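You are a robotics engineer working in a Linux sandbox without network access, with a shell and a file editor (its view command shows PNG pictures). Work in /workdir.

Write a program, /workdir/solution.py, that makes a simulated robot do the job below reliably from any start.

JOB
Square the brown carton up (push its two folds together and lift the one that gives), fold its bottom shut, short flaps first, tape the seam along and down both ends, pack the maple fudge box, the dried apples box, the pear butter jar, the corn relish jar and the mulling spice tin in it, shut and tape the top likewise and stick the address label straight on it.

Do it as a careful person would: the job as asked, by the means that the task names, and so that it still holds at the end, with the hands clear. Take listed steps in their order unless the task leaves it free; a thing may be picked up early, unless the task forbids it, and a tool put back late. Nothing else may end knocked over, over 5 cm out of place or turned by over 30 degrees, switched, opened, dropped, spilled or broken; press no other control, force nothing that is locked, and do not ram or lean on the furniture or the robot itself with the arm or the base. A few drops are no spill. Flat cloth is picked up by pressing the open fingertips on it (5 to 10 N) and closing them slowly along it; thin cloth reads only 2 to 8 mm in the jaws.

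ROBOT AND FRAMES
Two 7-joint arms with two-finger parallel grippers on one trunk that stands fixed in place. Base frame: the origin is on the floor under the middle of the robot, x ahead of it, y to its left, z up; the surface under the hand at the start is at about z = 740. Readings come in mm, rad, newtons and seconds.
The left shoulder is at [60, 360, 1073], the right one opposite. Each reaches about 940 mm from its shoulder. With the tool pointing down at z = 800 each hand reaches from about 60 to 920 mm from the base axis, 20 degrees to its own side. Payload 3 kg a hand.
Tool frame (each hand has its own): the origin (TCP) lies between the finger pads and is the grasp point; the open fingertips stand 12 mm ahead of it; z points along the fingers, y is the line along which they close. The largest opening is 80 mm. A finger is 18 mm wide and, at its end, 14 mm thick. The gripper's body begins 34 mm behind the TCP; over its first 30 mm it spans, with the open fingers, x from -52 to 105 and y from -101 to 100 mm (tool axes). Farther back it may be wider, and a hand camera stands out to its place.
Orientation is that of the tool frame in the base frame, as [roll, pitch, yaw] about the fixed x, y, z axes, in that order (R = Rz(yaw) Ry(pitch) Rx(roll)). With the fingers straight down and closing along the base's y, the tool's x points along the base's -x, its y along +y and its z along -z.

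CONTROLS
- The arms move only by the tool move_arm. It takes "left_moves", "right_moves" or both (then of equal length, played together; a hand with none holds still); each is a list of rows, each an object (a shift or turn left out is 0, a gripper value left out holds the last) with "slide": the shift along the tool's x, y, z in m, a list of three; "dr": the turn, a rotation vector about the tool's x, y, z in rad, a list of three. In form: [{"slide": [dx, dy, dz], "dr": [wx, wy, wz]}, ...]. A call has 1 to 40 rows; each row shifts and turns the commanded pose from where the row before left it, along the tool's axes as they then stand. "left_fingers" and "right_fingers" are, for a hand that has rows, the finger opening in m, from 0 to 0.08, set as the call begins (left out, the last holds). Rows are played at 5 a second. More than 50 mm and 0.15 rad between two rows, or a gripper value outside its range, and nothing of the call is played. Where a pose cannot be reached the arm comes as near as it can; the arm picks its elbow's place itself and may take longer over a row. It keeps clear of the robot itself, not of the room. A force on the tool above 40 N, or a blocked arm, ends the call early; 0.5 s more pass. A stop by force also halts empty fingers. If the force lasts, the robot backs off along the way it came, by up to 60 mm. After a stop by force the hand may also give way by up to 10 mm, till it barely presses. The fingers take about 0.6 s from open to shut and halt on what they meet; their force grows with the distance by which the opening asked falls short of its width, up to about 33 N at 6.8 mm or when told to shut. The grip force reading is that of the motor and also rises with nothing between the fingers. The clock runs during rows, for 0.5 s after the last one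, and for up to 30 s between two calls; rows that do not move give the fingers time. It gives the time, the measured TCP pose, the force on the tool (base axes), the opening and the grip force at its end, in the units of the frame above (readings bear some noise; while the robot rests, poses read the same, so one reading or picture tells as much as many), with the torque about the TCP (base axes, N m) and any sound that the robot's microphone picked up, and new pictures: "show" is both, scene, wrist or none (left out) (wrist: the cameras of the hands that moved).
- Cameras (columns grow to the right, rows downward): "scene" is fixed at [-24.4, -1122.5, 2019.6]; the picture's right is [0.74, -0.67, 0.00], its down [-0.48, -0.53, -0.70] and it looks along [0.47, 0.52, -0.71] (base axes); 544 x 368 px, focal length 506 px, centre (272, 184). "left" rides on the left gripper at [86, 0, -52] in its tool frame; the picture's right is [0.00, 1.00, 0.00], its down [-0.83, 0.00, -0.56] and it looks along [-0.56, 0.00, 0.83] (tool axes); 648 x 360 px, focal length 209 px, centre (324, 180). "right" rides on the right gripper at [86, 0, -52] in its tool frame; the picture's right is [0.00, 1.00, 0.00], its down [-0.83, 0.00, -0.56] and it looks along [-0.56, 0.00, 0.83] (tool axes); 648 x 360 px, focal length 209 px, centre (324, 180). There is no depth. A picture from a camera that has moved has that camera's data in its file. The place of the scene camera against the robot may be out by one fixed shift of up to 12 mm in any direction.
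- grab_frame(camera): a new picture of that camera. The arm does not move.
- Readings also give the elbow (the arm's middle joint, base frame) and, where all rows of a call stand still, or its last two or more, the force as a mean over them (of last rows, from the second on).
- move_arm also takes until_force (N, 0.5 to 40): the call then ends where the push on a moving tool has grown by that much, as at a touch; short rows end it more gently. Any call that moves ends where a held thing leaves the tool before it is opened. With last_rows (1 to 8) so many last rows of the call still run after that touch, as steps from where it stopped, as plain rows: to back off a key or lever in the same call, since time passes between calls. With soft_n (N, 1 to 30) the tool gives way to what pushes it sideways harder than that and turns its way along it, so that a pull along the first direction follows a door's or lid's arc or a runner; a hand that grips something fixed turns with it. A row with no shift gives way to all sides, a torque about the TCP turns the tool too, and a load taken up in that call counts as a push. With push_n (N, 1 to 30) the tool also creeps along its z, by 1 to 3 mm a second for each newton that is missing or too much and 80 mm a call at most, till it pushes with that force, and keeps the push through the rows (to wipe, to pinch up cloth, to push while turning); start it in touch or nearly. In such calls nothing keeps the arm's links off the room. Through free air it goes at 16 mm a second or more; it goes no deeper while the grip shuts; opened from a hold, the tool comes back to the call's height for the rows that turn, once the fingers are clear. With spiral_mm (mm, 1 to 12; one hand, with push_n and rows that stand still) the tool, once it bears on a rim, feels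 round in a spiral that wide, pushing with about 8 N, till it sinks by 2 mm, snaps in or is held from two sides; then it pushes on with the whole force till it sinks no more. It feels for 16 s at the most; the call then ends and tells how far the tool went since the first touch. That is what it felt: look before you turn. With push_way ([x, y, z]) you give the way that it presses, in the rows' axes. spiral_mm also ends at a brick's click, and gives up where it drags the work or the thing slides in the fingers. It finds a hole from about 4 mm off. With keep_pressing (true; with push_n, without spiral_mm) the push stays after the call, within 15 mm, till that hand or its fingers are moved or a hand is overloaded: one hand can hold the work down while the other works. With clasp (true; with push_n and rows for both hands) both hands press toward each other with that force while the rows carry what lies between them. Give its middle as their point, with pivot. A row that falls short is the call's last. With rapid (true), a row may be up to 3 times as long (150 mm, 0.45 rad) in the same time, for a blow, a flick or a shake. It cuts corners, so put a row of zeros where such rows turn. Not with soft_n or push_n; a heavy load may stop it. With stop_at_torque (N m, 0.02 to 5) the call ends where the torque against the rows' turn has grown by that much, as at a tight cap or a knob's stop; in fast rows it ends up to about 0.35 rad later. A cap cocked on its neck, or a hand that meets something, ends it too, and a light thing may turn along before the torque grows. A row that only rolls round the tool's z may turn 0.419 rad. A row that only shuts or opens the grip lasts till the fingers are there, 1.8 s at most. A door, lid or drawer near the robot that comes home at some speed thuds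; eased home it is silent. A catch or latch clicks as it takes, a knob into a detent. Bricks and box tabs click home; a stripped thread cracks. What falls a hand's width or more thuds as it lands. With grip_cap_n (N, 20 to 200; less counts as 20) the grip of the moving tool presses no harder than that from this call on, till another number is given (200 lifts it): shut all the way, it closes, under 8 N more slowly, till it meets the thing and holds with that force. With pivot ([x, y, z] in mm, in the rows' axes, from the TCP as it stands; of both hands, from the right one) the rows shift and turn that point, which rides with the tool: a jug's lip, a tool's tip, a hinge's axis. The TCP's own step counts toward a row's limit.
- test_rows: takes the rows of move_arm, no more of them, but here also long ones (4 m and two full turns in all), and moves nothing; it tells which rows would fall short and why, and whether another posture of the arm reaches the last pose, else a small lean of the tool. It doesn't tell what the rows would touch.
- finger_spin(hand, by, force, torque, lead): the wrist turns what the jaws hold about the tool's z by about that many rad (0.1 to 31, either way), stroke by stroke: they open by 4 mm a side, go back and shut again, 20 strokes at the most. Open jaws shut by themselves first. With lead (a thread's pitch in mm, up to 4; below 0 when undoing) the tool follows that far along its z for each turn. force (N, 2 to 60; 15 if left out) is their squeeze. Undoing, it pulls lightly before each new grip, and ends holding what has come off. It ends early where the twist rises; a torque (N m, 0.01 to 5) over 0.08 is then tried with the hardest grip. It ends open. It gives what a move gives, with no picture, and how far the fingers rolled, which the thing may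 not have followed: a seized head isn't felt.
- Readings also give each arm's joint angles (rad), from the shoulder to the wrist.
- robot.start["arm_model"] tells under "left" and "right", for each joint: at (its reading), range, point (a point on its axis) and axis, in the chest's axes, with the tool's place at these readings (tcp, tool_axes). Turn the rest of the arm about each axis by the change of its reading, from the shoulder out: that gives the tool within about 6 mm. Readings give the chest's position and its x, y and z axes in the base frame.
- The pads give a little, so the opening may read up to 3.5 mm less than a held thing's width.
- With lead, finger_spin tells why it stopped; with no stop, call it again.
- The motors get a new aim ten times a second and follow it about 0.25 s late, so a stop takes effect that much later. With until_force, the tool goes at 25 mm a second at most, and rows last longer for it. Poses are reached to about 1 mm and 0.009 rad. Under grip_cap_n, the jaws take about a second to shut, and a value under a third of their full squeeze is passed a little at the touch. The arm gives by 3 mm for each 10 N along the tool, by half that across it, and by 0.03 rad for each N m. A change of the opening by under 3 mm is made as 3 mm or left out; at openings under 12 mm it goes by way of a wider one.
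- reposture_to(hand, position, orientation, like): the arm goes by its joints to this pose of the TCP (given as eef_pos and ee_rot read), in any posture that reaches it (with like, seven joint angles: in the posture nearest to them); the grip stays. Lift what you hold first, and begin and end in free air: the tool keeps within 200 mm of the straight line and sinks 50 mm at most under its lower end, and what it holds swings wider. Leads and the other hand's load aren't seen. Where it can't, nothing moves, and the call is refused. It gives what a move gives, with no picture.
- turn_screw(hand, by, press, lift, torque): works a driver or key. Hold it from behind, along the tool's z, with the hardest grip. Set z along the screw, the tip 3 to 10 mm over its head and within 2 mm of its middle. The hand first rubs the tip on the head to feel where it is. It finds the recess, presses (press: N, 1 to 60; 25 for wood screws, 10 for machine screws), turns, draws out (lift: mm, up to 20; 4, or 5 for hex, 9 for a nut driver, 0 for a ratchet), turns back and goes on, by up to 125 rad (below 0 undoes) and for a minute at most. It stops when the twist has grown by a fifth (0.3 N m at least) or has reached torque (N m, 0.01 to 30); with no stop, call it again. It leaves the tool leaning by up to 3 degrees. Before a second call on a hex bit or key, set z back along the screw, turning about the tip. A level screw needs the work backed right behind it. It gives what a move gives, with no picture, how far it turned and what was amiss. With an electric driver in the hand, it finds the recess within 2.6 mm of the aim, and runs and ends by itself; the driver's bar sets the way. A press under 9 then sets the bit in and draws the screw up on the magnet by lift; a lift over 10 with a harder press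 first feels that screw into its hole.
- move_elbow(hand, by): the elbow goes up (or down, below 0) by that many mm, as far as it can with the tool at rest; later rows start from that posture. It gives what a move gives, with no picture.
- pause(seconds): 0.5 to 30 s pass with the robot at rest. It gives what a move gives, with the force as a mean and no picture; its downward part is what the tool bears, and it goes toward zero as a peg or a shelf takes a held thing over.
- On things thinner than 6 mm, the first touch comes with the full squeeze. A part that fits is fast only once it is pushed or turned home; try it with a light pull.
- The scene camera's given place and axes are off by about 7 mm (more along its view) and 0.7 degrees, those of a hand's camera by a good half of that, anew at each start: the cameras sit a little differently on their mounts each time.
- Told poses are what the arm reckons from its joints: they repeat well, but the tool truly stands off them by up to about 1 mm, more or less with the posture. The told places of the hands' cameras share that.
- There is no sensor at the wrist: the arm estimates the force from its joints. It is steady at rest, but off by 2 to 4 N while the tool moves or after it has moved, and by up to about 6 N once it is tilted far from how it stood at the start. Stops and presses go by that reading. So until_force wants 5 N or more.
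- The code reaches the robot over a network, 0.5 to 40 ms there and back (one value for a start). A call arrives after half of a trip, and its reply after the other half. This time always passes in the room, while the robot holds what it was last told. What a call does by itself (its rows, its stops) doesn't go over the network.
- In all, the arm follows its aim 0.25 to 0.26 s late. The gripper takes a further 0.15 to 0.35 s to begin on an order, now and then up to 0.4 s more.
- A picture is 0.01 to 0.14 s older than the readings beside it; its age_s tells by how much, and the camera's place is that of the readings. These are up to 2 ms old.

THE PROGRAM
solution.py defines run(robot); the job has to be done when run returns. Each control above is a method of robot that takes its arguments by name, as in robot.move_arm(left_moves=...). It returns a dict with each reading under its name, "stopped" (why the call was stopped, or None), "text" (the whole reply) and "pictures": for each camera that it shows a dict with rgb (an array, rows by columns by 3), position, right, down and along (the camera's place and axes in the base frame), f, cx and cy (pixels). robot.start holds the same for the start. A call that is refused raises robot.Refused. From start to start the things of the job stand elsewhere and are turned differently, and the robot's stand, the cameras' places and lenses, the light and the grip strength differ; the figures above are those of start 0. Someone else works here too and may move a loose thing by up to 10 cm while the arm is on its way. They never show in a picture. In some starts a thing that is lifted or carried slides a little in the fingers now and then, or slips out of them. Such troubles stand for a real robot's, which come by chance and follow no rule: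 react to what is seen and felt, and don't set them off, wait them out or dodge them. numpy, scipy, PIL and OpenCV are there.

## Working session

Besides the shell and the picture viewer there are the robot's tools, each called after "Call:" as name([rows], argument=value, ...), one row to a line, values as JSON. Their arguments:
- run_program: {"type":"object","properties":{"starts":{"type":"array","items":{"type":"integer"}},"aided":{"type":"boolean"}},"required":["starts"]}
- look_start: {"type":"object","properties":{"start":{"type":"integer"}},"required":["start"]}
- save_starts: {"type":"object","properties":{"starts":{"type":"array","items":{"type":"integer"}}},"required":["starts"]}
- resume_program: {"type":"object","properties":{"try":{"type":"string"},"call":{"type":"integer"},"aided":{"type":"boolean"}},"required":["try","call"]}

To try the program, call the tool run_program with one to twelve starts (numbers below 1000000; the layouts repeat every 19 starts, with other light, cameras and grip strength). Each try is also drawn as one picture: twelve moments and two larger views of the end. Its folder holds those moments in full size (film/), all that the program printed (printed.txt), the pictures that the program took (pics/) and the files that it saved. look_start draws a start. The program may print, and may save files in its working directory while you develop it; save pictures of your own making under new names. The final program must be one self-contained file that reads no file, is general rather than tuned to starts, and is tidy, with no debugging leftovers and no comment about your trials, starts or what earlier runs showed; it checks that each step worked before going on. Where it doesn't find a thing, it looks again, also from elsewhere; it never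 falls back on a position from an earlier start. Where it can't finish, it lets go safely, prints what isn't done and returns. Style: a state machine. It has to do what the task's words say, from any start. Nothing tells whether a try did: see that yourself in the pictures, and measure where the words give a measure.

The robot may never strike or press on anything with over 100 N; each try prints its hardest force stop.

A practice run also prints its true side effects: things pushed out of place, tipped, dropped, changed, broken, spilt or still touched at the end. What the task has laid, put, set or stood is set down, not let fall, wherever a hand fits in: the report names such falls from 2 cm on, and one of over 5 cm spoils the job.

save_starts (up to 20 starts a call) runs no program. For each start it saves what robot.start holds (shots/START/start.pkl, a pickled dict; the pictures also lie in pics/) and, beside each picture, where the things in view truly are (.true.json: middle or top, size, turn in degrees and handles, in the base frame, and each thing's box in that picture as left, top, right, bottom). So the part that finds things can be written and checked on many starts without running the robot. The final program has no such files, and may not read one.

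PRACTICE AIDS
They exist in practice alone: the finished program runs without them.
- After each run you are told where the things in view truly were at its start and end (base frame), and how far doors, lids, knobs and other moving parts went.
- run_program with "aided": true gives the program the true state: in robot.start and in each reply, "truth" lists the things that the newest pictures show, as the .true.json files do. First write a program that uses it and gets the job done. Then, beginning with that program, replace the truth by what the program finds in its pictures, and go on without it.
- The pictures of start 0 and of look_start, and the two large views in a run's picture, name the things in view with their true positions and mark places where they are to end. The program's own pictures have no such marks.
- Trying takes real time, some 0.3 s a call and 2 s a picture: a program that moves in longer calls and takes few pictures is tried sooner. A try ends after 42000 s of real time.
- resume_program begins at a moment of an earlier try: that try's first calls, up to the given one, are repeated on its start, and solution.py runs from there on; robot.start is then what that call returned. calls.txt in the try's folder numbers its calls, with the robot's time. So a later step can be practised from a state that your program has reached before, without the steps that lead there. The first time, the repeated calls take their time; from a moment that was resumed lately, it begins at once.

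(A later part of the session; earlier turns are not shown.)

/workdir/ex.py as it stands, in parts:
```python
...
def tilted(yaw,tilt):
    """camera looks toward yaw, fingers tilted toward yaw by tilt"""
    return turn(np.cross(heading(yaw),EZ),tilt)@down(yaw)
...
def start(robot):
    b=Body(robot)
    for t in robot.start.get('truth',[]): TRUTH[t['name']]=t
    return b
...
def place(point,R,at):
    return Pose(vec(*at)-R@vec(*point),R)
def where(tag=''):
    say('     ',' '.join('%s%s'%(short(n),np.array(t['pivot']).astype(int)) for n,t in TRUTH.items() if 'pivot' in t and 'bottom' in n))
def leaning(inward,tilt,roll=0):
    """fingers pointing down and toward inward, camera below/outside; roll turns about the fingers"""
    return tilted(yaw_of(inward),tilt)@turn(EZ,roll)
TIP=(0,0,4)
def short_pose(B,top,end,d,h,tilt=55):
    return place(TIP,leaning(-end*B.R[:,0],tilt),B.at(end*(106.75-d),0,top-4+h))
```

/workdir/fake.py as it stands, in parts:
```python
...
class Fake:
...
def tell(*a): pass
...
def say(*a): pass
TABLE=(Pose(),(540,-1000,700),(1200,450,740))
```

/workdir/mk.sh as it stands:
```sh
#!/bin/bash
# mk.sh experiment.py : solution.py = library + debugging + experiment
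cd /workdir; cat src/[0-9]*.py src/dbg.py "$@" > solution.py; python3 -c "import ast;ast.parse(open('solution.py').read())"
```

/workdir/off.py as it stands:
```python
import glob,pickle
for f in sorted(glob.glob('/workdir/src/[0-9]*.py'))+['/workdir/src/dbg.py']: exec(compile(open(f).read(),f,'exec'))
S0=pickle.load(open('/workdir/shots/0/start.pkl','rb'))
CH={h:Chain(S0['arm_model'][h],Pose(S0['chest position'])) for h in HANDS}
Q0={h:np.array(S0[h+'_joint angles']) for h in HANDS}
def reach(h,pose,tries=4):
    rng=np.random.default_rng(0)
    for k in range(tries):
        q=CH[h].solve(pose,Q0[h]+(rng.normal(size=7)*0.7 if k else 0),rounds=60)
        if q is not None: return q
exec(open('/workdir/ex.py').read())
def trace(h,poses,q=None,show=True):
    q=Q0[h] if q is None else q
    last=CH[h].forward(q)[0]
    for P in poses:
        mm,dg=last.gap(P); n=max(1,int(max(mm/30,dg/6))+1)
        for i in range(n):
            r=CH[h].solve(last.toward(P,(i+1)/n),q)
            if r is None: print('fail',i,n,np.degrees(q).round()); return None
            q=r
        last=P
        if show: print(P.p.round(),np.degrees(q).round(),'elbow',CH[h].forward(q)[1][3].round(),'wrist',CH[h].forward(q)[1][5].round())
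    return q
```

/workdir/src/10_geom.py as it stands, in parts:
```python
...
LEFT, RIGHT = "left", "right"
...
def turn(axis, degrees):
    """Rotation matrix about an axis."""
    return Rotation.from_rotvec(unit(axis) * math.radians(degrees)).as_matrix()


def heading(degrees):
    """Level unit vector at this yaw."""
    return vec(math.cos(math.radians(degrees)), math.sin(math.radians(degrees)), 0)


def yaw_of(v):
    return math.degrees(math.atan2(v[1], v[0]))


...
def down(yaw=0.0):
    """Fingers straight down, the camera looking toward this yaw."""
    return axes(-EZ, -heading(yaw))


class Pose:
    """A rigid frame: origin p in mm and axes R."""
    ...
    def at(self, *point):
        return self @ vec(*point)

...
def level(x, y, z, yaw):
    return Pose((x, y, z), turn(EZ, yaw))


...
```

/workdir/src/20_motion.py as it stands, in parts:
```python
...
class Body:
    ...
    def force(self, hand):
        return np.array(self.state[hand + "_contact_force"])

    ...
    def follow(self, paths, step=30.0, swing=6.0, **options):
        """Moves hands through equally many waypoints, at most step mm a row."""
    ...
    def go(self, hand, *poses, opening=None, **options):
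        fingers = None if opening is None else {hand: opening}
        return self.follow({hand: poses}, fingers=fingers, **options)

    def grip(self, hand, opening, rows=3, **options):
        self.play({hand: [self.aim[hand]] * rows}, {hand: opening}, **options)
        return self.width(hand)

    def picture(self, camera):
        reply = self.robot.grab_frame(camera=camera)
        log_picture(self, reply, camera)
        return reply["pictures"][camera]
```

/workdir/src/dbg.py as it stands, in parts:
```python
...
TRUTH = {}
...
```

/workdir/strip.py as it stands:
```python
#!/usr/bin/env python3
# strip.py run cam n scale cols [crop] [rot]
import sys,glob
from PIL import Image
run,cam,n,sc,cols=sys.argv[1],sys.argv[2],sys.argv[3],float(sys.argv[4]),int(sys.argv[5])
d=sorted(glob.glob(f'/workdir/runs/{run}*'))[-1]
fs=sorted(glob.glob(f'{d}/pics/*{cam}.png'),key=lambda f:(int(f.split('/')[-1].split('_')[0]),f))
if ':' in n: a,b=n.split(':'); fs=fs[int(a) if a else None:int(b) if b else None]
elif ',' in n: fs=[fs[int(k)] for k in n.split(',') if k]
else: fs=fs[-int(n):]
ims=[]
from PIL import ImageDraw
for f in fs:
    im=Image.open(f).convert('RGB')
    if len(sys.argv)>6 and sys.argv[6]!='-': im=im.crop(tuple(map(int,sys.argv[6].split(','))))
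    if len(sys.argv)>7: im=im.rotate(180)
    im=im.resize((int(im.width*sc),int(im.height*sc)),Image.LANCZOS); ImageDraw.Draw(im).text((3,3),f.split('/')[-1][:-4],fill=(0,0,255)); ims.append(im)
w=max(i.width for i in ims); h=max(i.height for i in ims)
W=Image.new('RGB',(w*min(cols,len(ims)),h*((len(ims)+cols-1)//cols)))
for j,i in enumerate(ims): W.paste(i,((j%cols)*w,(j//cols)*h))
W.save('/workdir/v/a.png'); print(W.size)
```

View /workdir/start0/pics/000_scene.png

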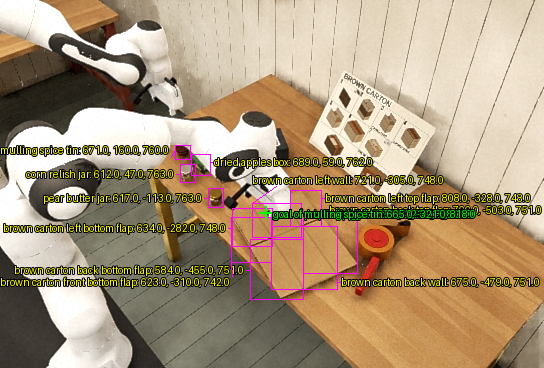

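```bash
cd /workdir; grep -n "F\[" runs/029_start9/log.txt | tail -9 | cut -c1-220; cat > e1.py <<'EOF'
B=level(645,-111,740,125); top=186.5
def poke(end,d,h,lean=28,off=22):
    R=tilted(yaw_of(-B.R[:,1]),-lean)
    s=end*np.sign(R[:,1]@B.R[:,0])
    return place((-9,s*14,12),R,B.at(end*(106.75-d),off,top-4+h))
def run(robot):
    b=start(robot)
    b.go(RIGHT,short_pose(B,top,-1,-150,130,30))
    b.go(LEFT,poke(1,28,150),poke(1,28,40),opening=0)
    tell(b,'ready','scene')
    for d,h in ((30,10),(28,-5),(24,-14),(20,-20),(17,-24),(15,-27)):
        b.go(LEFT,poke(1,d,h),step=4); tell(b,(d,h),'scene',LEFT); say('    ',B.R.T@b.force(LEFT))
    b.go(LEFT,poke(1,30,0),poke(1,30,60),step=10); tell(b,'off','scene',LEFT)
EOF
cat > /tmp/t.py <<'EOF'
exec(open('/workdir/fake.py').read()); exec(open('/workdir/e1.py').read())
ql=trace(LEFT,[Pose((600,0,1100),down(-55)),short_pose(B,top,1,-30,70)],show=False); qr=trace(RIGHT,[Pose((600,-400,1100),down(125)),short_pose(B,top,-1,-30,70)],show=False)
f=Fake({LEFT:ql,RIGHT:qr},(40,40)); f.obst={'table':TABLE}
f.obst['flapR']=(B,(-102,75,186),(102,78,261)); f.obst['flapL']=(B,(-102,-78,186),(102,-75,261))
run(f)
EOF
python3 /tmp/t.py
```

```text
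4:  #4 t=144 L[ 594 -167 1069] e[-0.1 -0.8 -0.9]/0.2 F[1.1 0.2 0.1] w30.3 
5:  #5 t=148 L[558  13 980] e[-0.9  0.4  0.1]/0.2 F[ 2.2 -0.4  1.6] w40.3 R[ 731 -233  980] e[ 0.2 -0.3  0. ]/0.1 F[-3.1  0.7  1.3] w40.0 
11:  #9 t=150 L[575 -11 980] e[-1.1  0.3  0.5]/0.3 F[ 1.   1.4 -0.8] w40.5 R[ 715 -209  979] e[ 0.8 -1.  -0.7]/0.1 F[-1.8 -0.3  2.4] w40.0 
15:  #11 t=151 L[587 -26 979] e[-0.9  1.8  0.9]/0.3 F[0.2 4.4 0.7] w40.3 R[ 704 -194  979] e[ 1.6 -2.6  1.2]/0.2 F[-0.1 -3.8  1.7] w40.0 
19:  #13 t=152 L[593 -37 972] e[-1.2  1.3  1.6]/0.3 F[-0.8  3.3  1.7] w40.3 R[ 697 -185  973] e[ 1.6 -2.5  2. ]/0.2 F[ 0.  -2.2  3. ] w40.0 
23:  #15 t=153 L[595 -40 960] e[-0.9  0.   4.8]/0.2 F[2.  0.1 7.6] w40.3 R[ 696 -181  959] e[ 1.2 -0.9  4.4]/0.2 F[-2.   0.4  9. ] w40.0 
27:  #17 t=154 L[595 -40 946] e[-0.3 -0.7  5.9]/0.3 F[ 2.2 -2.1  8.6] w40.3 R[ 694 -179  944] e[-0.1  1.6  4.5]/0.2 F[-4.3  2.5  9.5] w40.0 
31:  #19 t=155 L[595 -40 932] e[-0.3 -0.2  4.7]/0.2 F[ 2.8 -0.8  7. ] w40.3 R[ 695 -179  931] e[0.4 1.4 3.5]/0.2 F[-2.4  2.4  7.4] w40.0 
36:  #21 t=158 L[564   6 995] e[-1.   1.2  0.6]/0.3 F[ 1.9 -1.   0.7] w40.3 R[ 726 -226  995] e[ 0.8 -1.2  0.4]/0.2 F[-3.4  0.7  0.5] w40.0 
1  R[-5 58 5 36 29 109 -123] UNREACH R3..R4/5 
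2  L[27 35 7 82 23 75 60]  
3  L[28 38 7 83 23 72 59]  
4  L[28 38 7 84 23 71 58]  
5  L[27 38 7 85 23 69 58]  Lcam-flapR:7 Lwrist-flapL:10
6  L[27 38 7 86 23 68 57]  Lcam-flapR:1 Lwrist-flapL:6
7  L[27 38 7 87 23 68 57]  Lcam-flapR:0 Lwrist-flapL:3
8  L[27 38 7 88 24 67 56]  Lcam-flapR:0 Lwrist-flapL:1
9  L[27 35 7 80 23 77 61]  Lcam-flapR:1 Lwrist-flapL:6
```

```bash
cd /workdir; sed -i 's/short_pose(B,top,-1,-150,130,30)/short_pose(B,top,-1,-90,150,45)/' e1.py; python3 /tmp/t.py | head -3; ./mk.sh ex.py e1.py
```

```text
1  R[-6 58 8 37 33 113 -120] UNREACH R3..R3/4 
2  L[27 35 7 82 23 75 60]  
3  L[28 38 7 83 23 72 59]  
```

Call:
resume_program(try="029_start9", call=111, aided=true)

```text
start 9: the program ran to its end; ended at 176 s after 24 calls; force stops 0; side effects: none; picture: runs/030_start9/film.png
truly, at the start (base frame, mm): brown carton middle [727.0, -182.0, 742.0], turned -106.0 degrees; maple fudge box middle [707.0, 4.0, 758.0], turned 53.0 degrees; brown carton inside top [680.0, -169.0, 818.0], turned -106.0 degrees; dried apples box middle [704.0, 121.0, 762.0], turned 91.0 degrees; pear butter jar middle [726.0, 271.0, 763.0], turned 123.0 degrees; corn relish jar middle [620.0, 98.0, 763.0], turned -109.0 degrees; mulling spice tin middle [610.0, 195.0, 760.0], turned 166.0 degrees; address label middle [881.0, 99.0, 815.0], turned -112.0 degrees; brown carton back bottom flap middle [596.0, -301.0, 751.0], turned to 0.0 degrees (shut 90.0, open 0.0); brown carton back wall middle [687.0, -327.0, 751.0], turned to 178.0 degrees (shut 90.0, open 0.0); brown carton front bottom flap middle [637.0, -157.0, 742.0], turned to 0.0 degrees (shut 90.0, open 0.0); brown carton back top flap middle [777.0, -352.0, 751.0], turned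 to 0.0 degrees (shut 90.0, open 0.0); brown carton left bottom flap middle [649.0, -129.0, 748.0], turned to 0.0 degrees (shut 90.0, open 0.0); brown carton left wall middle [735.0, -153.0, 748.0], turned to 2.0 degrees (shut 90.0, open 0.0); label feeder middle [905.0, 89.0, 777.0], turned -112.0 degrees; brown carton front top flap middle [818.0, -208.0, 742.0], turned to 0.0 degrees (shut 90.0, open 0.0)
truly, at the end (base frame, mm): brown carton middle [581.0, -146.0, 871.0], turned -54.0 degrees; maple fudge box middle [690.0, 370.0, 758.0], turned 0.0 degrees; brown carton inside top [643.0, -100.0, 921.0], turned -54.0 degrees; dried apples box middle [790.0, 370.0, 762.0], turned 180.0 degrees; pear butter jar middle [726.0, 271.0, 763.0], turned 123.0 degrees; corn relish jar middle [601.0, 371.0, 763.0], turned -89.0 degrees; mulling spice tin middle [610.0, 195.0, 760.0], turned 166.0 degrees; address label middle [881.0, 99.0, 815.0], turned -112.0 degrees; brown carton left bottom flap middle [602.0, -47.0, 936.0], turned to 70.9 degrees (shut 90.0, open 0.0); brown carton front bottom flap middle [581.0, -146.0, 965.0], turned to 0.3 degrees (shut 90.0, open 0.0); brown carton back bottom flap middle [709.0, -61.0, 965.0], turned to 0.1 degrees (shut 90.0, open 0.0); brown carton left wall middle [582.0, -17.0, 871.0], turned to 87.4 degrees (shut 90.0, open 0.0); brown carton right bottom flap middle [691.0, -164.0, 946.0], turned to 53.2 degrees (shut 90.0, open 0.0); brown carton back wall middle [709.0, -61.0, 871.0], turned to 92.6 degrees (shut 90.0, open 0.0); brown carton right wall middle [708.0, -189.0, 871.0], turned to 87.4 degrees (shut 90.0, open 0.0); brown carton front top flap middle [581.0, -146.0, 778.0], turned to 0.1 degrees (shut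 90.0, open 0.0)
truly, parts that move: brown carton back bottom flap turns from 90 (shut) to 0 (open) degrees: 0 at the start, 0 to 0.1 on the way, 0.1 at the end; brown carton back wall turns from 90 (shut) to 0 (open) degrees: 178 at the start, 88.7 to 178 on the way, 92.6 at the end; brown carton front bottom flap turns from 90 (shut) to 0 (open) degrees: 0 at the start, -3.5 to 0.4 on the way, 0.3 at the end; brown carton back top flap turns from 90 (shut) to 0 (open) degrees: 0 at the start, 0 to 1 on the way, 0.8 at the end; brown carton left bottom flap turns from 90 (shut) to 0 (open) degrees: 0 at the start, 0 to 133.4 on the way, 70.9 at the end; brown carton left wall turns from 90 (shut) to 0 (open) degrees: 2 at the start, 2 to 91.3 on the way, 87.4 at the end; brown carton front top flap turns from 90 (shut) to 0 (open) degrees: 0 at the start, -0.5 to 0.8 on the way, 0.1 at the end; brown carton right bottom flap turns from 90 (shut) to 0 (open) degrees: -0.1 at the start, -0.1 to 106.5 on the way, 53.2 at the end
  #1 t=160 R[ 753 -268 1064] e[ -6.1   6.5 -11.1]/1.1 F[-1.3  1.   0.6] w40.0 right hand out of reach, approached as far as the arm can: row 4 (row 4: the arm is stretched; short by 14.0 mm and 0.017 rad)
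#3 ready [581, -154, 871] -55.0 90 fb=0 ft=0 kb=0 kt=0 kw=90 lb=55 lw=89 rb=53 rw=89
#6 (30, 10) [581, -150, 872] -54.0 90 fb=0 ft=0 kb=0 kt=0 kw=92 lb=82 lw=87 rb=53 rw=87
     [-0.8 -0.4  2.7]
#9 (28, -5) [579, -147, 872] -55.0 90 fb=0 ft=0 kb=0 kt=0 kw=92 lb=97 lw=87 rb=53 rw=87
     [-0.5 -0.6  5.6]
#12 (24, -14) [578, -146, 872] -55.0 90 fb=0 ft=0 kb=0 kt=0 kw=92 lb=111 lw=87 rb=53 rw=87
     [-1.5 -0.3  5.9]
#15 (20, -20) [577, -145, 873] -55.0 90 fb=0 ft=0 kb=0 kt=1 kw=92 lb=122 lw=87 rb=53 rw=87
     [-1.1 -1.2  5.9]
#18 (17, -24) [577, -145, 873] -55.0 90 fb=0 ft=0 kb=0 kt=1 kw=92 lb=129 lw=87 rb=53 rw=87
     [0.1 0.1 4.1]
#21 (15, -27) [577, -145, 873] -55.0 90 fb=0 ft=0 kb=0 kt=0 kw=92 lb=133 lw=87 rb=53 rw=87
     [-1.3 -0.1  6.2]
#24 off [581, -146, 871] -54.0 90 fb=0 ft=0 kb=0 kw=92 lb=70 lw=87 rb=53 rw=87
```

```bash
cd /workdir; cat >> ex.py <<'EOF'
def long_pose(B,top,side,d,h,tilt=55,x=0):
    return place(TIP,leaning(-side*B.R[:,1],tilt),B.at(x,side*(76.75-d),top+h))
EOF
cat > e1.py <<'EOF'
B=level(645,-111,740,125); top=186.5
def run(robot):
    b=start(robot)
    P=lambda h: Pose(B.at(30,-76.75,top+h),turn(B.R[:,1],15)@down(-55))
    b.follow({LEFT:[short_pose(B,top,1,-40,130,30),P(110)],RIGHT:[short_pose(B,top,-1,-60,120,45),Pose(B.at(-130,150,top+120),leaning(heading(70),50))]})
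    b.go(LEFT,P(62),step=12); b.grip(LEFT,0)
    b.go(RIGHT,long_pose(B,top,1,-50,90),long_pose(B,top,1,-30,55))
    tell(b,'ready','scene')
    for d,h in ((-10,55),(0,55),(10,53),(25,46),(35,35),(38,20),(38,8)):
        b.go(RIGHT,long_pose(B,top,1,d,h),step=4,until_force=22); tell(b,(d,h),'scene'); say('    ',B.R.T@b.force(RIGHT))
        if b.state['stopped']: break
    b.picture(LEFT); b.picture(RIGHT)
    b.go(RIGHT,long_pose(B,top,1,20,50),long_pose(B,top,1,-30,70),step=10); tell(b,'off','scene',LEFT)
EOF
python3 /tmp/t.py | head -8; ./mk.sh ex.py e1.py
```

```text
1  L[14 32 22 85 -7 51 -20] R[-8 -2 2 132 63 56 -116]  
2  L[14 35 21 88 -8 46 -19]  
3  L[14 35 21 88 -8 46 -19]  Lfing-flapL:-1
4  R[2 -2 21 139 139 16 -146]  Lfing-flapL:-1
5  R[2 2 21 135 140 14 -148]  Lfing-flapL:-1
6  R[2 3 21 133 140 14 -149]  Lfing-flapL:-1 Rfing-flapR:6
7  R[3 5 21 131 141 13 -150]  Lfing-flapL:-1 Rfing-flapR:0
8  R[3 8 21 128 143 12 -152]  Rfing-flapR:-1 Lfing-flapL:-1
```

Call:
resume_program(try="029_start9", call=111, aided=true)

```text
start 9: the program ran to its end; ended at 178 s after 20 calls; force stops 1, the hardest at 40 N; side effects: parcel back bottom is still touched; picture: runs/031_start9/film.png
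truly, at the start (base frame, mm): brown carton middle [727.0, -182.0, 742.0], turned -106.0 degrees; maple fudge box middle [707.0, 4.0, 758.0], turned 53.0 degrees; brown carton inside top [680.0, -169.0, 818.0], turned -106.0 degrees; dried apples box middle [704.0, 121.0, 762.0], turned 91.0 degrees; pear butter jar middle [726.0, 271.0, 763.0], turned 123.0 degrees; corn relish jar middle [620.0, 98.0, 763.0], turned -109.0 degrees; mulling spice tin middle [610.0, 195.0, 760.0], turned 166.0 degrees; address label middle [881.0, 99.0, 815.0], turned -112.0 degrees; brown carton back bottom flap middle [596.0, -301.0, 751.0], turned to 0.0 degrees (shut 90.0, open 0.0); brown carton back wall middle [687.0, -327.0, 751.0], turned to 178.0 degrees (shut 90.0, open 0.0); brown carton front bottom flap middle [637.0, -157.0, 742.0], turned to 0.0 degrees (shut 90.0, open 0.0); brown carton back top flap middle [777.0, -352.0, 751.0], turned to 0.0 degrees (shut 90.0, open 0.0); brown carton left bottom flap middle [649.0, -129.0, 748.0], turned to 0.0 degrees (shut 90.0, open 0.0); brown carton left wall middle [735.0, -153.0, 748.0], turned to 2.0 degrees (shut 90.0, open 0.0); label feeder middle [905.0, 89.0, 777.0], turned -112.0 degrees; brown carton front top flap middle [818.0, -208.0, 742.0], turned to 0.0 degrees (shut 90.0, open 0.0)
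truly, at the end (base frame, mm): brown carton middle [601.0, -135.0, 872.0], turned -53.0 degrees; maple fudge box middle [690.0, 370.0, 758.0], turned 0.0 degrees; corn relish jar middle [601.0, 371.0, 763.0], turned -89.0 degrees; mulling spice tin middle [610.0, 195.0, 760.0], turned 166.0 degrees; address label middle [881.0, 99.0, 815.0], turned -112.0 degrees; brown carton back bottom flap middle [725.0, -49.0, 968.0], turned to 1.0 degrees (shut 90.0, open 0.0); brown carton front bottom flap middle [600.0, -135.0, 965.0], turned to 1.2 degrees (shut 90.0, open 0.0); brown carton left bottom flap middle [616.0, -31.0, 948.0], turned to 52.6 degrees (shut 90.0, open 0.0); brown carton back wall middle [727.0, -48.0, 874.0], turned to 92.4 degrees (shut 90.0, open 0.0); brown carton right bottom flap middle [709.0, -152.0, 947.0], turned to 53.2 degrees (shut 90.0, open 0.0); brown carton left wall middle [600.0, -6.0, 873.0], turned to 87.6 degrees (shut 90.0, open 0.0); brown carton right wall middle [728.0, -177.0, 873.0], turned to 87.6 degrees (shut 90.0, open 0.0); brown carton front top flap middle [602.0, -134.0, 778.0], turned to -0.4 degrees (shut 90.0, open 0.0); brown carton right top flap middle [729.0, -176.0, 783.0], turned to -0.1 degrees (shut 90.0, open 0.0); label feeder middle [905.0, 89.0, 777.0], turned -112.0 degrees
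truly, parts that move: brown carton back bottom flap turns from 90 (shut) to 0 (open) degrees: 0 at the start, 0 to 4.4 on the way, 1 at the end; brown carton back wall turns from 90 (shut) to 0 (open) degrees: 178 at the start, 90.1 to 178 on the way, 92.4 at the end; brown carton front bottom flap turns from 90 (shut) to 0 (open) degrees: 0 at the start, 0 to 4.4 on the way, 1.2 at the end; brown carton back top flap turns from 90 (shut) to 0 (open) degrees: 0 at the start, 0 to 0.9 on the way, 0.9 at the end; brown carton left bottom flap turns from 90 (shut) to 0 (open) degrees: 0 at the start, 0 to 52.8 on the way, 52.6 at the end; brown carton left wall turns from 90 (shut) to 0 (open) degrees: 2 at the start, 2 to 89.9 on the way, 87.6 at the end; brown carton front top flap turns from 90 (shut) to 0 (open) degrees: 0 at the start, -0.8 to 0.3 on the way, -0.4 at the end; brown carton right bottom flap turns from 90 (shut) to 0 (open) degrees: 53.3 at the start, 53.2 to 53.3 on the way, 53.2 at the end
#5 ready [578, -150, 871] -55.0 90 fb=0 ft=0 kb=0 kw=93 lb=52 lw=86 rb=53 rt=0 rw=86
#7 (-10, 55) [582, -153, 872] -55.0 90 fb=2 ft=0 kb=0 kw=91 lb=52 lw=88 rb=53 rt=0 rw=88
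     [-1.   3.9 -0.8]
#9 (0, 55) [586, -155, 879] -54.0 93 fb=4 ft=0 kb=4 kw=90 lb=52 lw=89 rb=53 rt=0 rw=89
     [-0.4  8.2  0.1]
#11 (10, 53) [594, -149, 875] -54.0 91 fb=4 ft=0 kb=4 kw=90 lb=52 lw=89 rb=53 rt=0 rw=89
     [-0.5 17.7 -0.1]
#13 (25, 46) [605, -141, 871] -53.0 89 fb=4 ft=0 kb=4 kw=90 lb=52 lw=89 rb=53 rt=0 rw=89
     [-1.7 34.7  2.1]
  #14 t=175 R[ 595 -147  965] e[-13.4 -10.    1.4]/1.9 F[-3.7 -3.9 -0.8] w40.0 stopped in row 4 (left hand): the force on the tool passed its limit at 40 N (the readings are from after the stop); the commanded pose is now the measured one
#15 (35, 35) [607, -138, 872] -53.0 89 fb=4 ft=0 kb=2 kw=90 lb=52 lw=89 rb=53 rt=0 rw=89
     [-1.1  5.3 -0.8]
#20 off [601, -135, 872] -53.0 89 fb=1 ft=0 kb=1 kt=0 kw=92 lb=52 lw=87 rb=53 rt=0 rw=87
```

```bash
cd /workdir; cat > e1.py <<'EOF'
B=level(645,-111,740,125); top=186.5
def span(h,lean=20,y=4):
    return place((-9,0,12),tilted(yaw_of(-B.R[:,1]),-lean),B.at(0,y,top+h))
def hook(y,h,x=62,tilt=25):
    """inner tip edge of the far finger at y"""
    return place((9,0,12),tilted(yaw_of(-B.R[:,0]),tilt),B.at(x,y+40,top+h))
def near(d,h,tilt=65): return long_pose(B,top,1,d,h,tilt,-50)
def run(robot):
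    b=start(robot)
    b.follow({LEFT:[short_pose(B,top,1,-40,130,30),span(130)],RIGHT:[short_pose(B,top,-1,-60,120,45),Pose(B.at(-130,150,top+120),leaning(heading(70),50))]},fingers={LEFT:80,RIGHT:0})
    b.follow({LEFT:[span(100),span(55)],RIGHT:[near(-50,90),near(-25,50)]})
    tell(b,'ready',LEFT,'scene')
    b.go(LEFT,span(-4),step=8); tell(b,'span',LEFT,'scene'); say(b.force(LEFT))
    b.go(RIGHT,near(-8,48),near(8,45),near(22,35),step=5,until_force=15); tell(b,'near',LEFT,'scene'); say(b.force(RIGHT))
    b.go(LEFT,span(40,y=-3),span(130,y=-3),step=20)
    b.go(RIGHT,near(32,25,58),near(37,8,50),step=5); tell(b,'near shut',LEFT,'scene'); say(b.force(RIGHT))
    b.go(LEFT,hook(-92,125),hook(-92,45))
    tell(b,'hook',LEFT,'scene')
    b.go(LEFT,hook(-72,45),hook(-55,36),hook(-44,20),hook(-40,2),step=6); tell(b,'shut',LEFT,'scene'); say(b.force(LEFT))
    b.go(RIGHT,near(20,40,50),near(-40,110,40)); tell(b,'held',LEFT,RIGHT,'scene'); say(b.force(LEFT)); where()
EOF
sed -i '/flapR/d' /tmp/t.py; sed -i "s/^run(f)/f.obst['box']=(B,(-108,-78,0),(108,78,186))\nrun(f)/" /tmp/t.py; python3 /tmp/t.py; ./mk.sh ex.py e1.py
```

```text
1  L[26 51 19 43 4 93 74] R[-8 -2 2 132 63 56 -116]  
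2  L[24 50 19 57 5 81 71] R[0 1 13 141 140 31 -154]  
3  L[24 52 18 61 5 75 70]  
4  R[2 9 14 132 144 29 -158]  
5  L[26 53 19 40 4 95 74]  
6  R[3 16 18 122 129 10 -143]  Rfing-box:11
7  L[5 27 30 106 -6 27 -21]  Lcam-Rj6:10 Rfing-box:11
8  L[10 28 28 112 -10 19 -14]  Lfing-Rbody1:2 Rbody1-Lfing:3 Lbody1-Rbody2:7 Lbody1-Rbody3:7 Rbody2-Lbody1:7
9  R[-4 -9 23 143 67 14 -76]  Lbody1-Rbody1:7 Lbody1-Rbody2:7 Rbody1-Lbody1:7 Rbody1-Lbody2:8 Lbody2-Rbody2:8
```

```bash
cd /workdir; sed -i 's/tilt,-50)/tilt,-62)/; s/x=62,tilt=25/x=70,tilt=28/' e1.py; python3 /tmp/t.py | tail -4; ./mk.sh ex.py e1.py
```

```text
6  R[3 17 17 122 126 11 -140]  Rfing-box:11
7  L[3 26 32 110 -3 22 -24]  Rfing-box:11
8  L[9 27 28 116 -7 14 -17]  Rfing-box:11
9  R[-4 -8 21 142 66 15 -77]  
```

Call:
resume_program(try="029_start9", call=111, aided=true)

```text
start 9: the program ran to its end; ended at 185 s after 24 calls; force stops 1, the hardest at 41 N; side effects: parcel back bottom is still touched; picture: runs/032_start9/film.png
truly, at the start (base frame, mm): brown carton middle [727.0, -182.0, 742.0], turned -106.0 degrees; maple fudge box middle [707.0, 4.0, 758.0], turned 53.0 degrees; brown carton inside top [680.0, -169.0, 818.0], turned -106.0 degrees; dried apples box middle [704.0, 121.0, 762.0], turned 91.0 degrees; pear butter jar middle [726.0, 271.0, 763.0], turned 123.0 degrees; corn relish jar middle [620.0, 98.0, 763.0], turned -109.0 degrees; mulling spice tin middle [610.0, 195.0, 760.0], turned 166.0 degrees; address label middle [881.0, 99.0, 815.0], turned -112.0 degrees; brown carton back bottom flap middle [596.0, -301.0, 751.0], turned to 0.0 degrees (shut 90.0, open 0.0); brown carton back wall middle [687.0, -327.0, 751.0], turned to 178.0 degrees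 (shut 90.0, open 0.0); brown carton front bottom flap middle [637.0, -157.0, 742.0], turned to 0.0 degrees (shut 90.0, open 0.0); brown carton back top flap middle [777.0, -352.0, 751.0], turned to 0.0 degrees (shut 90.0, open 0.0); brown carton left bottom flap middle [649.0, -129.0, 748.0], turned to 0.0 degrees (shut 90.0, open 0.0); brown carton left wall middle [735.0, -153.0, 748.0], turned to 2.0 degrees (shut 90.0, open 0.0); label feeder middle [905.0, 89.0, 777.0], turned -112.0 degrees; brown carton front top flap middle [818.0, -208.0, 742.0], turned to 0.0 degrees (shut 90.0, open 0.0)
truly, at the end (base frame, mm): brown carton middle [606.0, -137.0, 871.0], turned -39.0 degrees; maple fudge box middle [690.0, 370.0, 758.0], turned 0.0 degrees; dried apples box middle [790.0, 370.0, 762.0], turned 180.0 degrees; corn relish jar middle [601.0, 371.0, 763.0], turned -89.0 degrees; address label middle [881.0, 99.0, 815.0], turned -112.0 degrees; brown carton left bottom flap middle [597.0, -32.0, 946.0], turned to 52.6 degrees (shut 90.0, open 0.0); brown carton back bottom flap middle [707.0, -22.0, 965.0], turned to 1.0 degrees (shut 90.0, open 0.0); brown carton front bottom flap middle [606.0, -136.0, 965.0], turned to 1.0 degrees (shut 90.0, open 0.0); brown carton right bottom flap middle [717.0, -126.0, 946.0], turned to 53.3 degrees (shut 90.0, open 0.0); brown carton left wall middle [574.0, -12.0, 871.0], turned to 87.5 degrees (shut 90.0, open 0.0); brown carton back wall middle [708.0, -22.0, 871.0], turned to 92.5 degrees (shut 90.0, open 0.0); brown carton right wall middle [740.0, -146.0, 871.0], turned to 87.5 degrees (shut 90.0, open 0.0); brown carton left top flap middle [574.0, -12.0, 782.0], turned to -0.0 degrees (shut 90.0, open 0.0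); brown carton front top flap middle [607.0, -136.0, 778.0], turned to 1.5 degrees (shut 90.0, open 0.0); brown carton right top flap middle [740.0, -147.0, 782.0], turned to -0.1 degrees (shut 90.0, open 0.0); label feeder middle [905.0, 89.0, 777.0], turned -112.0 degrees
truly, parts that move: brown carton back bottom flap turns from 90 (shut) to 0 (open) degrees: 0 at the start, 0 to 1 on the way, 1 at the end; brown carton back wall turns from 90 (shut) to 0 (open) degrees: 178 at the start, 90.8 to 178 on the way, 92.5 at the end; brown carton front bottom flap turns from 90 (shut) to 0 (open) degrees: 0 at the start, 0 to 9.3 on the way, 1 at the end; brown carton back top flap turns from 90 (shut) to 0 (open) degrees: 0 at the start, 0 to 1.8 on the way, 1.8 at the end; brown carton left bottom flap turns from 90 (shut) to 0 (open) degrees: 0 at the start, 0 to 90 on the way, 52.6 at the end; brown carton left wall turns from 90 (shut) to 0 (open) degrees: 2 at the start, 2 to 89.2 on the way, 87.5 at the end; brown carton front top flap turns from 90 (shut) to 0 (open) degrees: 0 at the start, -1.4 to 1.5 on the way, 1.5 at the end; brown carton right bottom flap turns from 90 (shut) to 0 (open) degrees: 53.3 at the start, 53.2 to 89.6 on the way, 53.3 at the end
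#4 ready [581, -154, 871] -55.0 90 fb=0 ft=0 kb=0 kw=90 lb=52 lw=89 rb=53 rt=0 rw=89
#7 span [574, -141, 871] -56.0 90 fb=0 ft=0 kb=0 kw=92 lb=90 lw=87 rb=89 rw=87
[ 1.7 -1.   3.9]
#10 near [592, -137, 871] -47.0 90 fb=9 ft=-1 kb=0 kw=92 lb=90 rb=89 rt=0 rw=87
[-4.  -2.7  6.1]
#14 near shut [608, -126, 871] -42.0 90 fb=0 ft=-1 kb=0 kt=1 kw=93 lb=52 rb=53 rt=0 rw=87
[ 0.1 -1.1 -0.7]
#17 hook [610, -126, 873] -42.0 91 fb=0 ft=-1 kb=0 kw=93 lb=52 lw=87 rb=53 rw=87
  #18 t=182 L[ 638  -34 1012] e[32.1 21.7 69. ]/6.0 F[1.2 1.2 6.2] w80.1 stopped in row 7 (left hand): the force on the tool passed its limit at 41 N (the readings are from after the stop); the commanded pose is now the measured one
#20 shut [606, -136, 871] -39.0 90 fb=1 ft=1 kb=1 kw=92 lb=52 lw=87 rb=53 rw=87
[1.2 1.2 6.2]
#24 held [606, -137, 871] -39.0 90 fb=1 ft=1 kb=1 kw=92 lb=52 lt=0 lw=87 rb=53 rt=0 rw=87
[0.8 0.6 6.7]
      rb[ 740 -147  923] lb[574 -12 923] kb[708 -22 927] fb[ 606 -137  927]
```

```bash
cd /workdir; python3 strip.py 032 left 0,1,2 0.8 2; cp v/a.png v/b.png; python3 strip.py 032 scene 0,1,2 2.2 3 140,110,300,260; grep "F\[" runs/032_start9/log.txt | cut -c1-150 | sed -n 2,5p
```

```text
(1036, 576)
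(1056, 330)
  #2 t=166 L[ 638 -116  997] e[-0.4 -0.1  1.2]/0.3 F[-0.1  0.9 -0.5] w80.1 R[ 594 -222  978] e[0.3 0.4 0.1]/0.2 F[-1.9  0.1 -1.6] w0.0 
  #5 t=168 L[ 638 -116  940] e[-0.2 -0.5  2.8]/0.4 F[ 1.7 -1.   3.9] w79.6 
  #8 t=171 R[ 633 -196  965] e[ 0.1 -0.7  2.1]/0.2 F[-4.  -2.7  6.1] w0.0 
  #11 t=173 L[ 643 -112 1071] e[-1.   0.3  0.4]/0.2 F[ 1.7  0.5 -0.5] w80.1 
```

View /workdir/v/b.png

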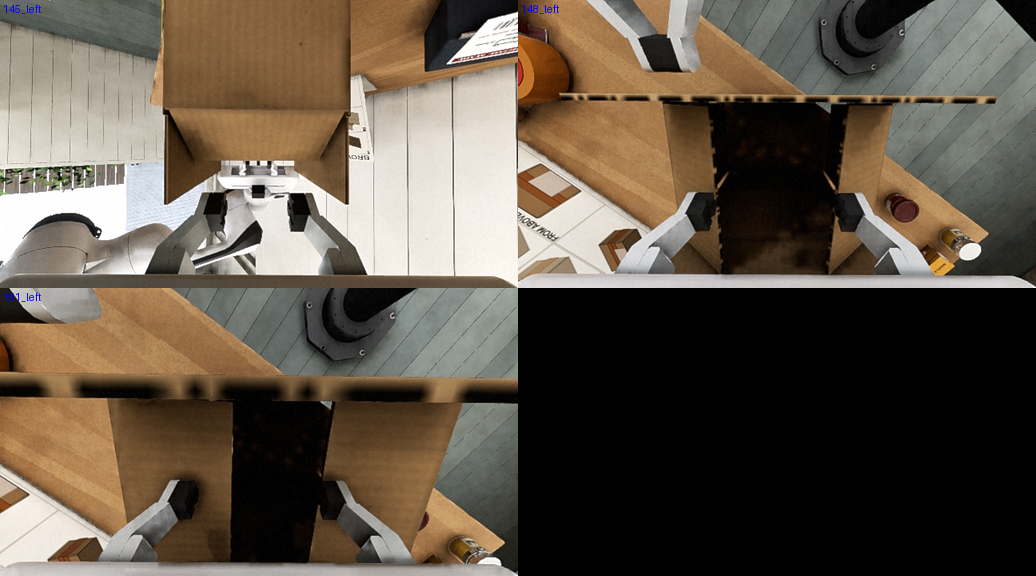

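View /workdir/v/a.png

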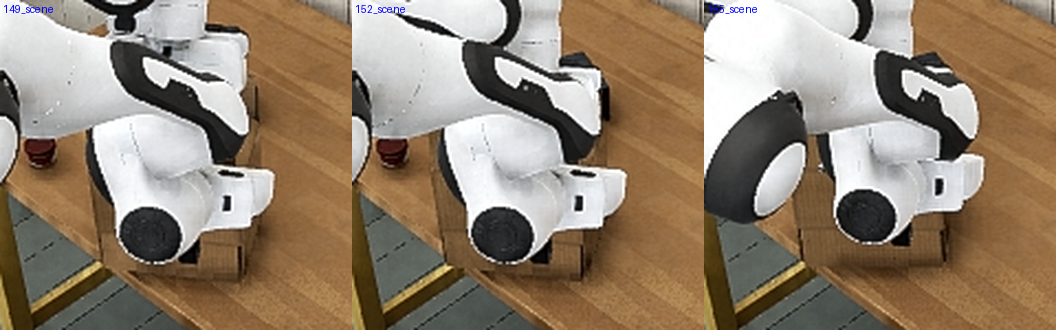

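```bash
cd /workdir; cat > e1.py <<'EOF'
B=level(645,-111,740,125); top=186.5
def span(h,lean=22,y=4):
    return place((-9,0,12),tilted(yaw_of(-B.R[:,1]),-lean),B.at(0,y,top+h))
def hook(y,h,x=76,tilt=35):
    """inner tip edge of the far finger at y"""
    return place((9,0,12),tilted(yaw_of(-B.R[:,0]),tilt),B.at(x,y+40,top+h))
def near(d,h,tilt=65): return long_pose(B,top,1,d,h,tilt,-36)
def run(robot):
    b=start(robot)
    b.follow({LEFT:[short_pose(B,top,1,-40,130,30),span(130)],RIGHT:[short_pose(B,top,-1,-60,120,45),Pose(B.at(-130,150,top+120),leaning(heading(70),50))]},fingers={LEFT:80,RIGHT:80})
    b.follow({LEFT:[span(100),span(55)],RIGHT:[near(-50,90),near(-25,60)]})
    b.go(LEFT,span(-5),step=8); tell(b,'span',LEFT,'scene'); say(b.force(LEFT))
    for p in ((-8,60),(5,57),(18,50),(28,40)):
        b.go(RIGHT,near(*p),step=5,until_force=20); tell(b,p,LEFT,'scene'); say(B.R.T@b.force(RIGHT),B.R.T@b.force(LEFT))
    b.go(LEFT,span(40,y=-3),span(130,y=-3),step=20)
    b.go(RIGHT,near(36,26,58),near(40,6,50),step=5); tell(b,'near shut',LEFT,'scene'); say(B.R.T@b.force(RIGHT))
    if TRUTH['brown carton front bottom flap']['now']<60: return
    b.go(LEFT,hook(-92,125),hook(-92,45))
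    tell(b,'hook',LEFT,'scene')
    b.go(LEFT,hook(-72,45),hook(-55,36),hook(-44,20),hook(-40,2),step=6); tell(b,'shut',LEFT,'scene'); say(b.force(LEFT))
    b.go(RIGHT,near(20,40,50),near(-40,110,40)); tell(b,'held',LEFT,RIGHT,'scene'); say(b.force(LEFT)); where()
EOF
(cat /tmp/t.py | sed "s/^run(f)/TRUTH['brown carton front bottom flap']={'now':90}\nrun(f)/") > /tmp/t2.py; python3 /tmp/t2.py | tail -10; ./mk.sh ex.py e1.py
```

```text
3  L[24 53 19 60 6 76 69]  
4  R[2 1 15 138 143 28 -155]  
5  R[2 4 15 136 144 28 -156]  
6  R[2 6 15 133 145 28 -157]  Lcam-Rblack:4 Rblack-Lcam:4
7  R[3 9 15 132 146 28 -159]  Lcam-Rblack:4 Rblack-Lcam:4 Lcam-Rbody2:9
8  L[26 55 19 36 5 97 73]  Lcam-Rblack:4 Rblack-Lcam:4
9  R[4 17 19 122 133 9 -147]  Rfing-box:9
10  L[-1 25 36 116 5 11 -32]  Lcam-Rj6:7 Rfing-box:9
11  L[7 27 31 121 3 3 -27]  Rbody1-Ltip:7 Ltip-Rbody1:7 Lfing-Rbody1:8 Rbody1-Lfing:8 Rfing-box:9
12  R[-5 -10 26 144 68 14 -75]  
```

Call:
resume_program(try="029_start9", call=111, aided=true)

```text
start 9: the program ran to its end; ended at 178 s after 21 calls; force stops 0; side effects: none; picture: runs/033_start9/film.png
truly, at the start (base frame, mm): brown carton middle [727.0, -182.0, 742.0], turned -106.0 degrees; maple fudge box middle [707.0, 4.0, 758.0], turned 53.0 degrees; brown carton inside top [680.0, -169.0, 818.0], turned -106.0 degrees; dried apples box middle [704.0, 121.0, 762.0], turned 91.0 degrees; pear butter jar middle [726.0, 271.0, 763.0], turned 123.0 degrees; corn relish jar middle [620.0, 98.0, 763.0], turned -109.0 degrees; mulling spice tin middle [610.0, 195.0, 760.0], turned 166.0 degrees; address label middle [881.0, 99.0, 815.0], turned -112.0 degrees; brown carton back bottom flap middle [596.0, -301.0, 751.0], turned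 to 0.0 degrees (shut 90.0, open 0.0); brown carton back wall middle [687.0, -327.0, 751.0], turned to 178.0 degrees (shut 90.0, open 0.0); brown carton front bottom flap middle [637.0, -157.0, 742.0], turned to 0.0 degrees (shut 90.0, open 0.0); brown carton back top flap middle [777.0, -352.0, 751.0], turned to 0.0 degrees (shut 90.0, open 0.0); brown carton left bottom flap middle [649.0, -129.0, 748.0], turned to 0.0 degrees (shut 90.0, open 0.0); brown carton left wall middle [735.0, -153.0, 748.0], turned to 2.0 degrees (shut 90.0, open 0.0); label feeder middle [905.0, 89.0, 777.0], turned -112.0 degrees; brown carton front top flap middle [818.0, -208.0, 742.0], turned to 0.0 degrees (shut 90.0, open 0.0)
truly, at the end (base frame, mm): brown carton middle [619.0, -114.0, 871.0], turned -55.0 degrees; maple fudge box middle [690.0, 370.0, 758.0], turned 0.0 degrees; brown carton inside top [681.0, -70.0, 921.0], turned -55.0 degrees; dried apples box middle [790.0, 370.0, 762.0], turned 180.0 degrees; corn relish jar middle [601.0, 371.0, 763.0], turned -89.0 degrees; mulling spice tin middle [610.0, 195.0, 760.0], turned 166.0 degrees; brown carton front bottom flap middle [623.0, -111.0, 965.0], turned to 7.0 degrees (shut 90.0, open 0.0); brown carton right bottom flap middle [724.0, -129.0, 940.0], turned to 64.3 degrees (shut 90.0, open 0.0); brown carton right wall middle [744.0, -157.0, 871.0], turned to 89.5 degrees (shut 90.0, open 0.0); brown carton left bottom flap middle [641.0, -13.0, 935.0], turned to 71.5 degrees (shut 90.0, open 0.0); brown carton front top flap middle [618.0, -115.0, 778.0], turned to -1.3 degrees (shut 90.0, open 0.0); brown carton back bottom flap middle [745.0, -26.0, 965.0], turned to 0.1 degrees (shut 90.0, open 0.0); brown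 carton back wall middle [745.0, -26.0, 871.0], turned to 90.5 degrees (shut 90.0, open 0.0); brown carton right top flap middle [744.0, -157.0, 782.0], turned to -0.1 degrees (shut 90.0, open 0.0); brown carton back top flap middle [744.0, -27.0, 778.0], turned to 1.7 degrees (shut 90.0, open 0.0)
truly, parts that move: brown carton back bottom flap turns from 90 (shut) to 0 (open) degrees: 0 at the start, 0 to 0.1 on the way, 0.1 at the end; brown carton back wall turns from 90 (shut) to 0 (open) degrees: 178 at the start, 90.5 to 178 on the way, 90.5 at the end; brown carton front bottom flap turns from 90 (shut) to 0 (open) degrees: 0 at the start, 0 to 25.6 on the way, 7 at the end; brown carton back top flap turns from 90 (shut) to 0 (open) degrees: 0 at the start, 0 to 2.4 on the way, 1.7 at the end; brown carton left bottom flap turns from 90 (shut) to 0 (open) degrees: 0 at the start, 0 to 91.2 on the way, 71.5 at the end; brown carton left wall turns from 90 (shut) to 0 (open) degrees: 2 at the start, 2 to 89.2 on the way, 87.4 at the end; brown carton front top flap turns from 90 (shut) to 0 (open) degrees: 0 at the start, -2.3 to 0.1 on the way, -1.3 at the end; brown carton right bottom flap turns from 90 (shut) to 0 (open) degrees: 53.3 at the start, 53.3 to 91.1 on the way, 64.3 at the end
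#5 span [573, -142, 871] -56.0 90 fb=0 ft=0 kb=0 kt=0 kw=92 lb=90 lw=87 rb=91 rw=87
[ 1.5 -0.3  5. ]
#8 (-8, 60) [573, -142, 871] -56.0 90 fb=4 ft=0 kb=0 kt=1 kw=92 lb=91 lw=87 rb=91 rw=87
[ 0.8  3.6 -2.9] [-0.7 -1.7  5.4]
#11 (5, 57) [576, -140, 871] -55.0 90 fb=12 ft=0 kb=0 kw=92 lb=91 lw=87 rb=91 rw=87
[-0.7  6.   0.5] [-2.5 -3.5  5.9]
#14 (18, 50) [580, -138, 871] -55.0 90 fb=22 ft=0 kb=0 kw=92 lb=91 rb=90 rt=0 rw=87
[0.3 7.  2.9] [-0.8 -5.   5.6]
#17 (28, 40) [588, -134, 871] -54.0 90 fb=25 ft=-2 kb=0 kw=92 rb=90 rt=0 rw=87
[0.7 8.4 9.4] [ 0.7 -3.   4.6]
#21 near shut [619, -114, 871] -55.0 90 fb=7 ft=-1 kb=0 kw=90 lb=71 rb=64 rt=0 rw=89
[0.4 1.4 0.6]
```

```bash
cd /workdir; cat > e1.py <<'EOF'
B=level(645,-111,740,125); top=186.5
def span(h,lean=26,y=8):
    return place((-9,0,12),tilted(yaw_of(-B.R[:,1]),-lean),B.at(0,y,top+h))
def hook(b,r,x=78,tilt=35):
    s,c=math.sin(math.radians(b)),math.cos(math.radians(b))
    return place((9,0,12),tilted(yaw_of(-B.R[:,0]),tilt),B.at(x,-76.75+r*s-1.75*c+40,top+r*c+1.75*s))
def near(b,r,tilt=78,x=-36):
    s,c=math.sin(math.radians(b)),math.cos(math.radians(b))
    return place((9,0,12),leaning(-B.R[:,1],tilt),B.at(x,76.75-r*s+1.75*c,top+r*c+1.75*s))
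def run(robot):
    b=start(robot)
    b.follow({LEFT:[short_pose(B,top,1,-40,130,30),span(120)],RIGHT:[short_pose(B,top,-1,-60,120,45),Pose(B.at(-130,150,top+120),leaning(heading(70),50))]},fingers={LEFT:80,RIGHT:70})
    b.follow({LEFT:[span(100),span(55)],RIGHT:[near(-30,100,65),near(-22,72)]})
    b.go(LEFT,span(-6),step=8); tell(b,'span',LEFT,'scene'); say(b.force(LEFT))
    for p in ((0,66),(15,64),(30,62),(42,60),(52,58)):
        b.go(RIGHT,near(*p),step=5,until_force=20); tell(b,p,LEFT,'scene'); say(B.R.T@b.force(RIGHT),B.R.T@b.force(LEFT))
    b.go(LEFT,span(40,y=0),span(120,y=0),step=20)
    b.go(RIGHT,near(65,56,66),near(80,54,56),near(94,52,48),step=5); tell(b,'near shut',LEFT,'scene'); say(B.R.T@b.force(RIGHT))
    if TRUTH['brown carton front bottom flap']['now']<60: return
    b.go(LEFT,hook(-8,125),hook(-18,58))
    tell(b,'hook',LEFT,'scene')
    for p in ((0,58),(20,56),(45,50),(70,44),(92,40)):
        b.go(LEFT,hook(*p),step=6); tell(b,p,LEFT,'scene'); say(B.R.T@b.force(RIGHT),B.R.T@b.force(LEFT))
    b.go(RIGHT,near(45,60,50),near(-20,120,40)); tell(b,'held',LEFT,RIGHT,'scene'); say(b.force(LEFT)); where()
EOF
python3 /tmp/t2.py | tail -19; ./mk.sh ex.py e1.py
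```

```text
1  L[25 54 20 40 9 95 73] R[-8 -2 2 132 63 56 -116]  
2  L[23 52 20 53 9 85 70] R[-1 -4 13 149 148 47 -161]  
3  L[23 55 19 58 9 78 68]  
4  R[0 0 13 144 149 45 -162]  Rtip-Lcam:11
5  R[0 3 14 141 150 44 -163]  Rtip-Lcam:7 Lcam-Rtip:7
6  R[1 6 14 138 151 44 -164]  Lcam-Rtip:8 Rtip-Lcam:9 Lcam-Rblack:10 Rblack-Lcam:10
7  R[1 8 14 137 152 45 -166]  Lcam-Rblack:4 Rblack-Lcam:4
8  R[1 10 14 135 152 45 -167]  Lcam-Rblack:4 Rblack-Lcam:4
9  L[25 57 20 35 8 98 73]  Rblack-Lcam:7 Lcam-Rblack:8
10  R[2 19 22 119 127 5 -140]  Lcam-Rj6:0
11  L[-2 24 36 116 7 13 -34]  Lcam-Rj6:-5
12  L[-1 23 36 117 7 12 -32]  
13  L[1 22 35 119 7 10 -30]  
14  L[4 23 34 121 6 7 -28]  Ltip-Rbody1:-3 Rbody1-Ltip:-1 Lfing-Rbody2:10 Rbody2-Lfing:10 Rbody1-Lfing:10
15  L[6 24 32 121 5 5 -28]  Ltip-Rbody1:-2 Rbody1-Ltip:-1 Lfing-Rbody2:10 Rbody1-Lfing:10 Rbody2-Lfing:10
16  L[7 26 31 121 4 3 -28]  Ltip-Rbody1:3 Rbody1-Ltip:3 Rbody1-Lfing:10
17  R[-11 -13 31 144 65 16 -73]  
```

```bash
cd /workdir; sed -i 's/x=78,tilt=35/x=86,tilt=33/; s/tilt=78,x=-36/tilt=78,x=-41/; s/b.go(LEFT,span(40,y=0),span(120,y=0),step=20)/b.go(LEFT,span(40,y=0),span(120,y=0),step=20); b.go(LEFT,hook(-8,125))/; s/b.go(LEFT,hook(-8,125),hook(-18,58))/b.go(LEFT,hook(-18,58))/' e1.py; python3 /tmp/t2.py | tail -10; ./mk.sh ex.py e1.py
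```

```text
9  L[25 57 20 35 8 98 73]  Rblack-Lcam:11 Lcam-Rblack:11
10  L[-4 16 37 113 10 24 -33]  
11  R[2 19 22 119 125 6 -139]  
12  L[-1 23 35 116 7 15 -33]  
13  L[0 21 35 118 7 14 -32]  
14  L[2 20 34 120 6 13 -30]  
15  L[4 21 33 121 5 10 -28]  Ltip-Rbody1:9 Rbody1-Ltip:9
16  L[6 23 31 122 4 7 -27]  Ltip-Rbody1:9 Rbody1-Ltip:9
17  L[7 25 30 122 3 5 -27]  
18  R[-10 -12 29 144 65 16 -73]  
```

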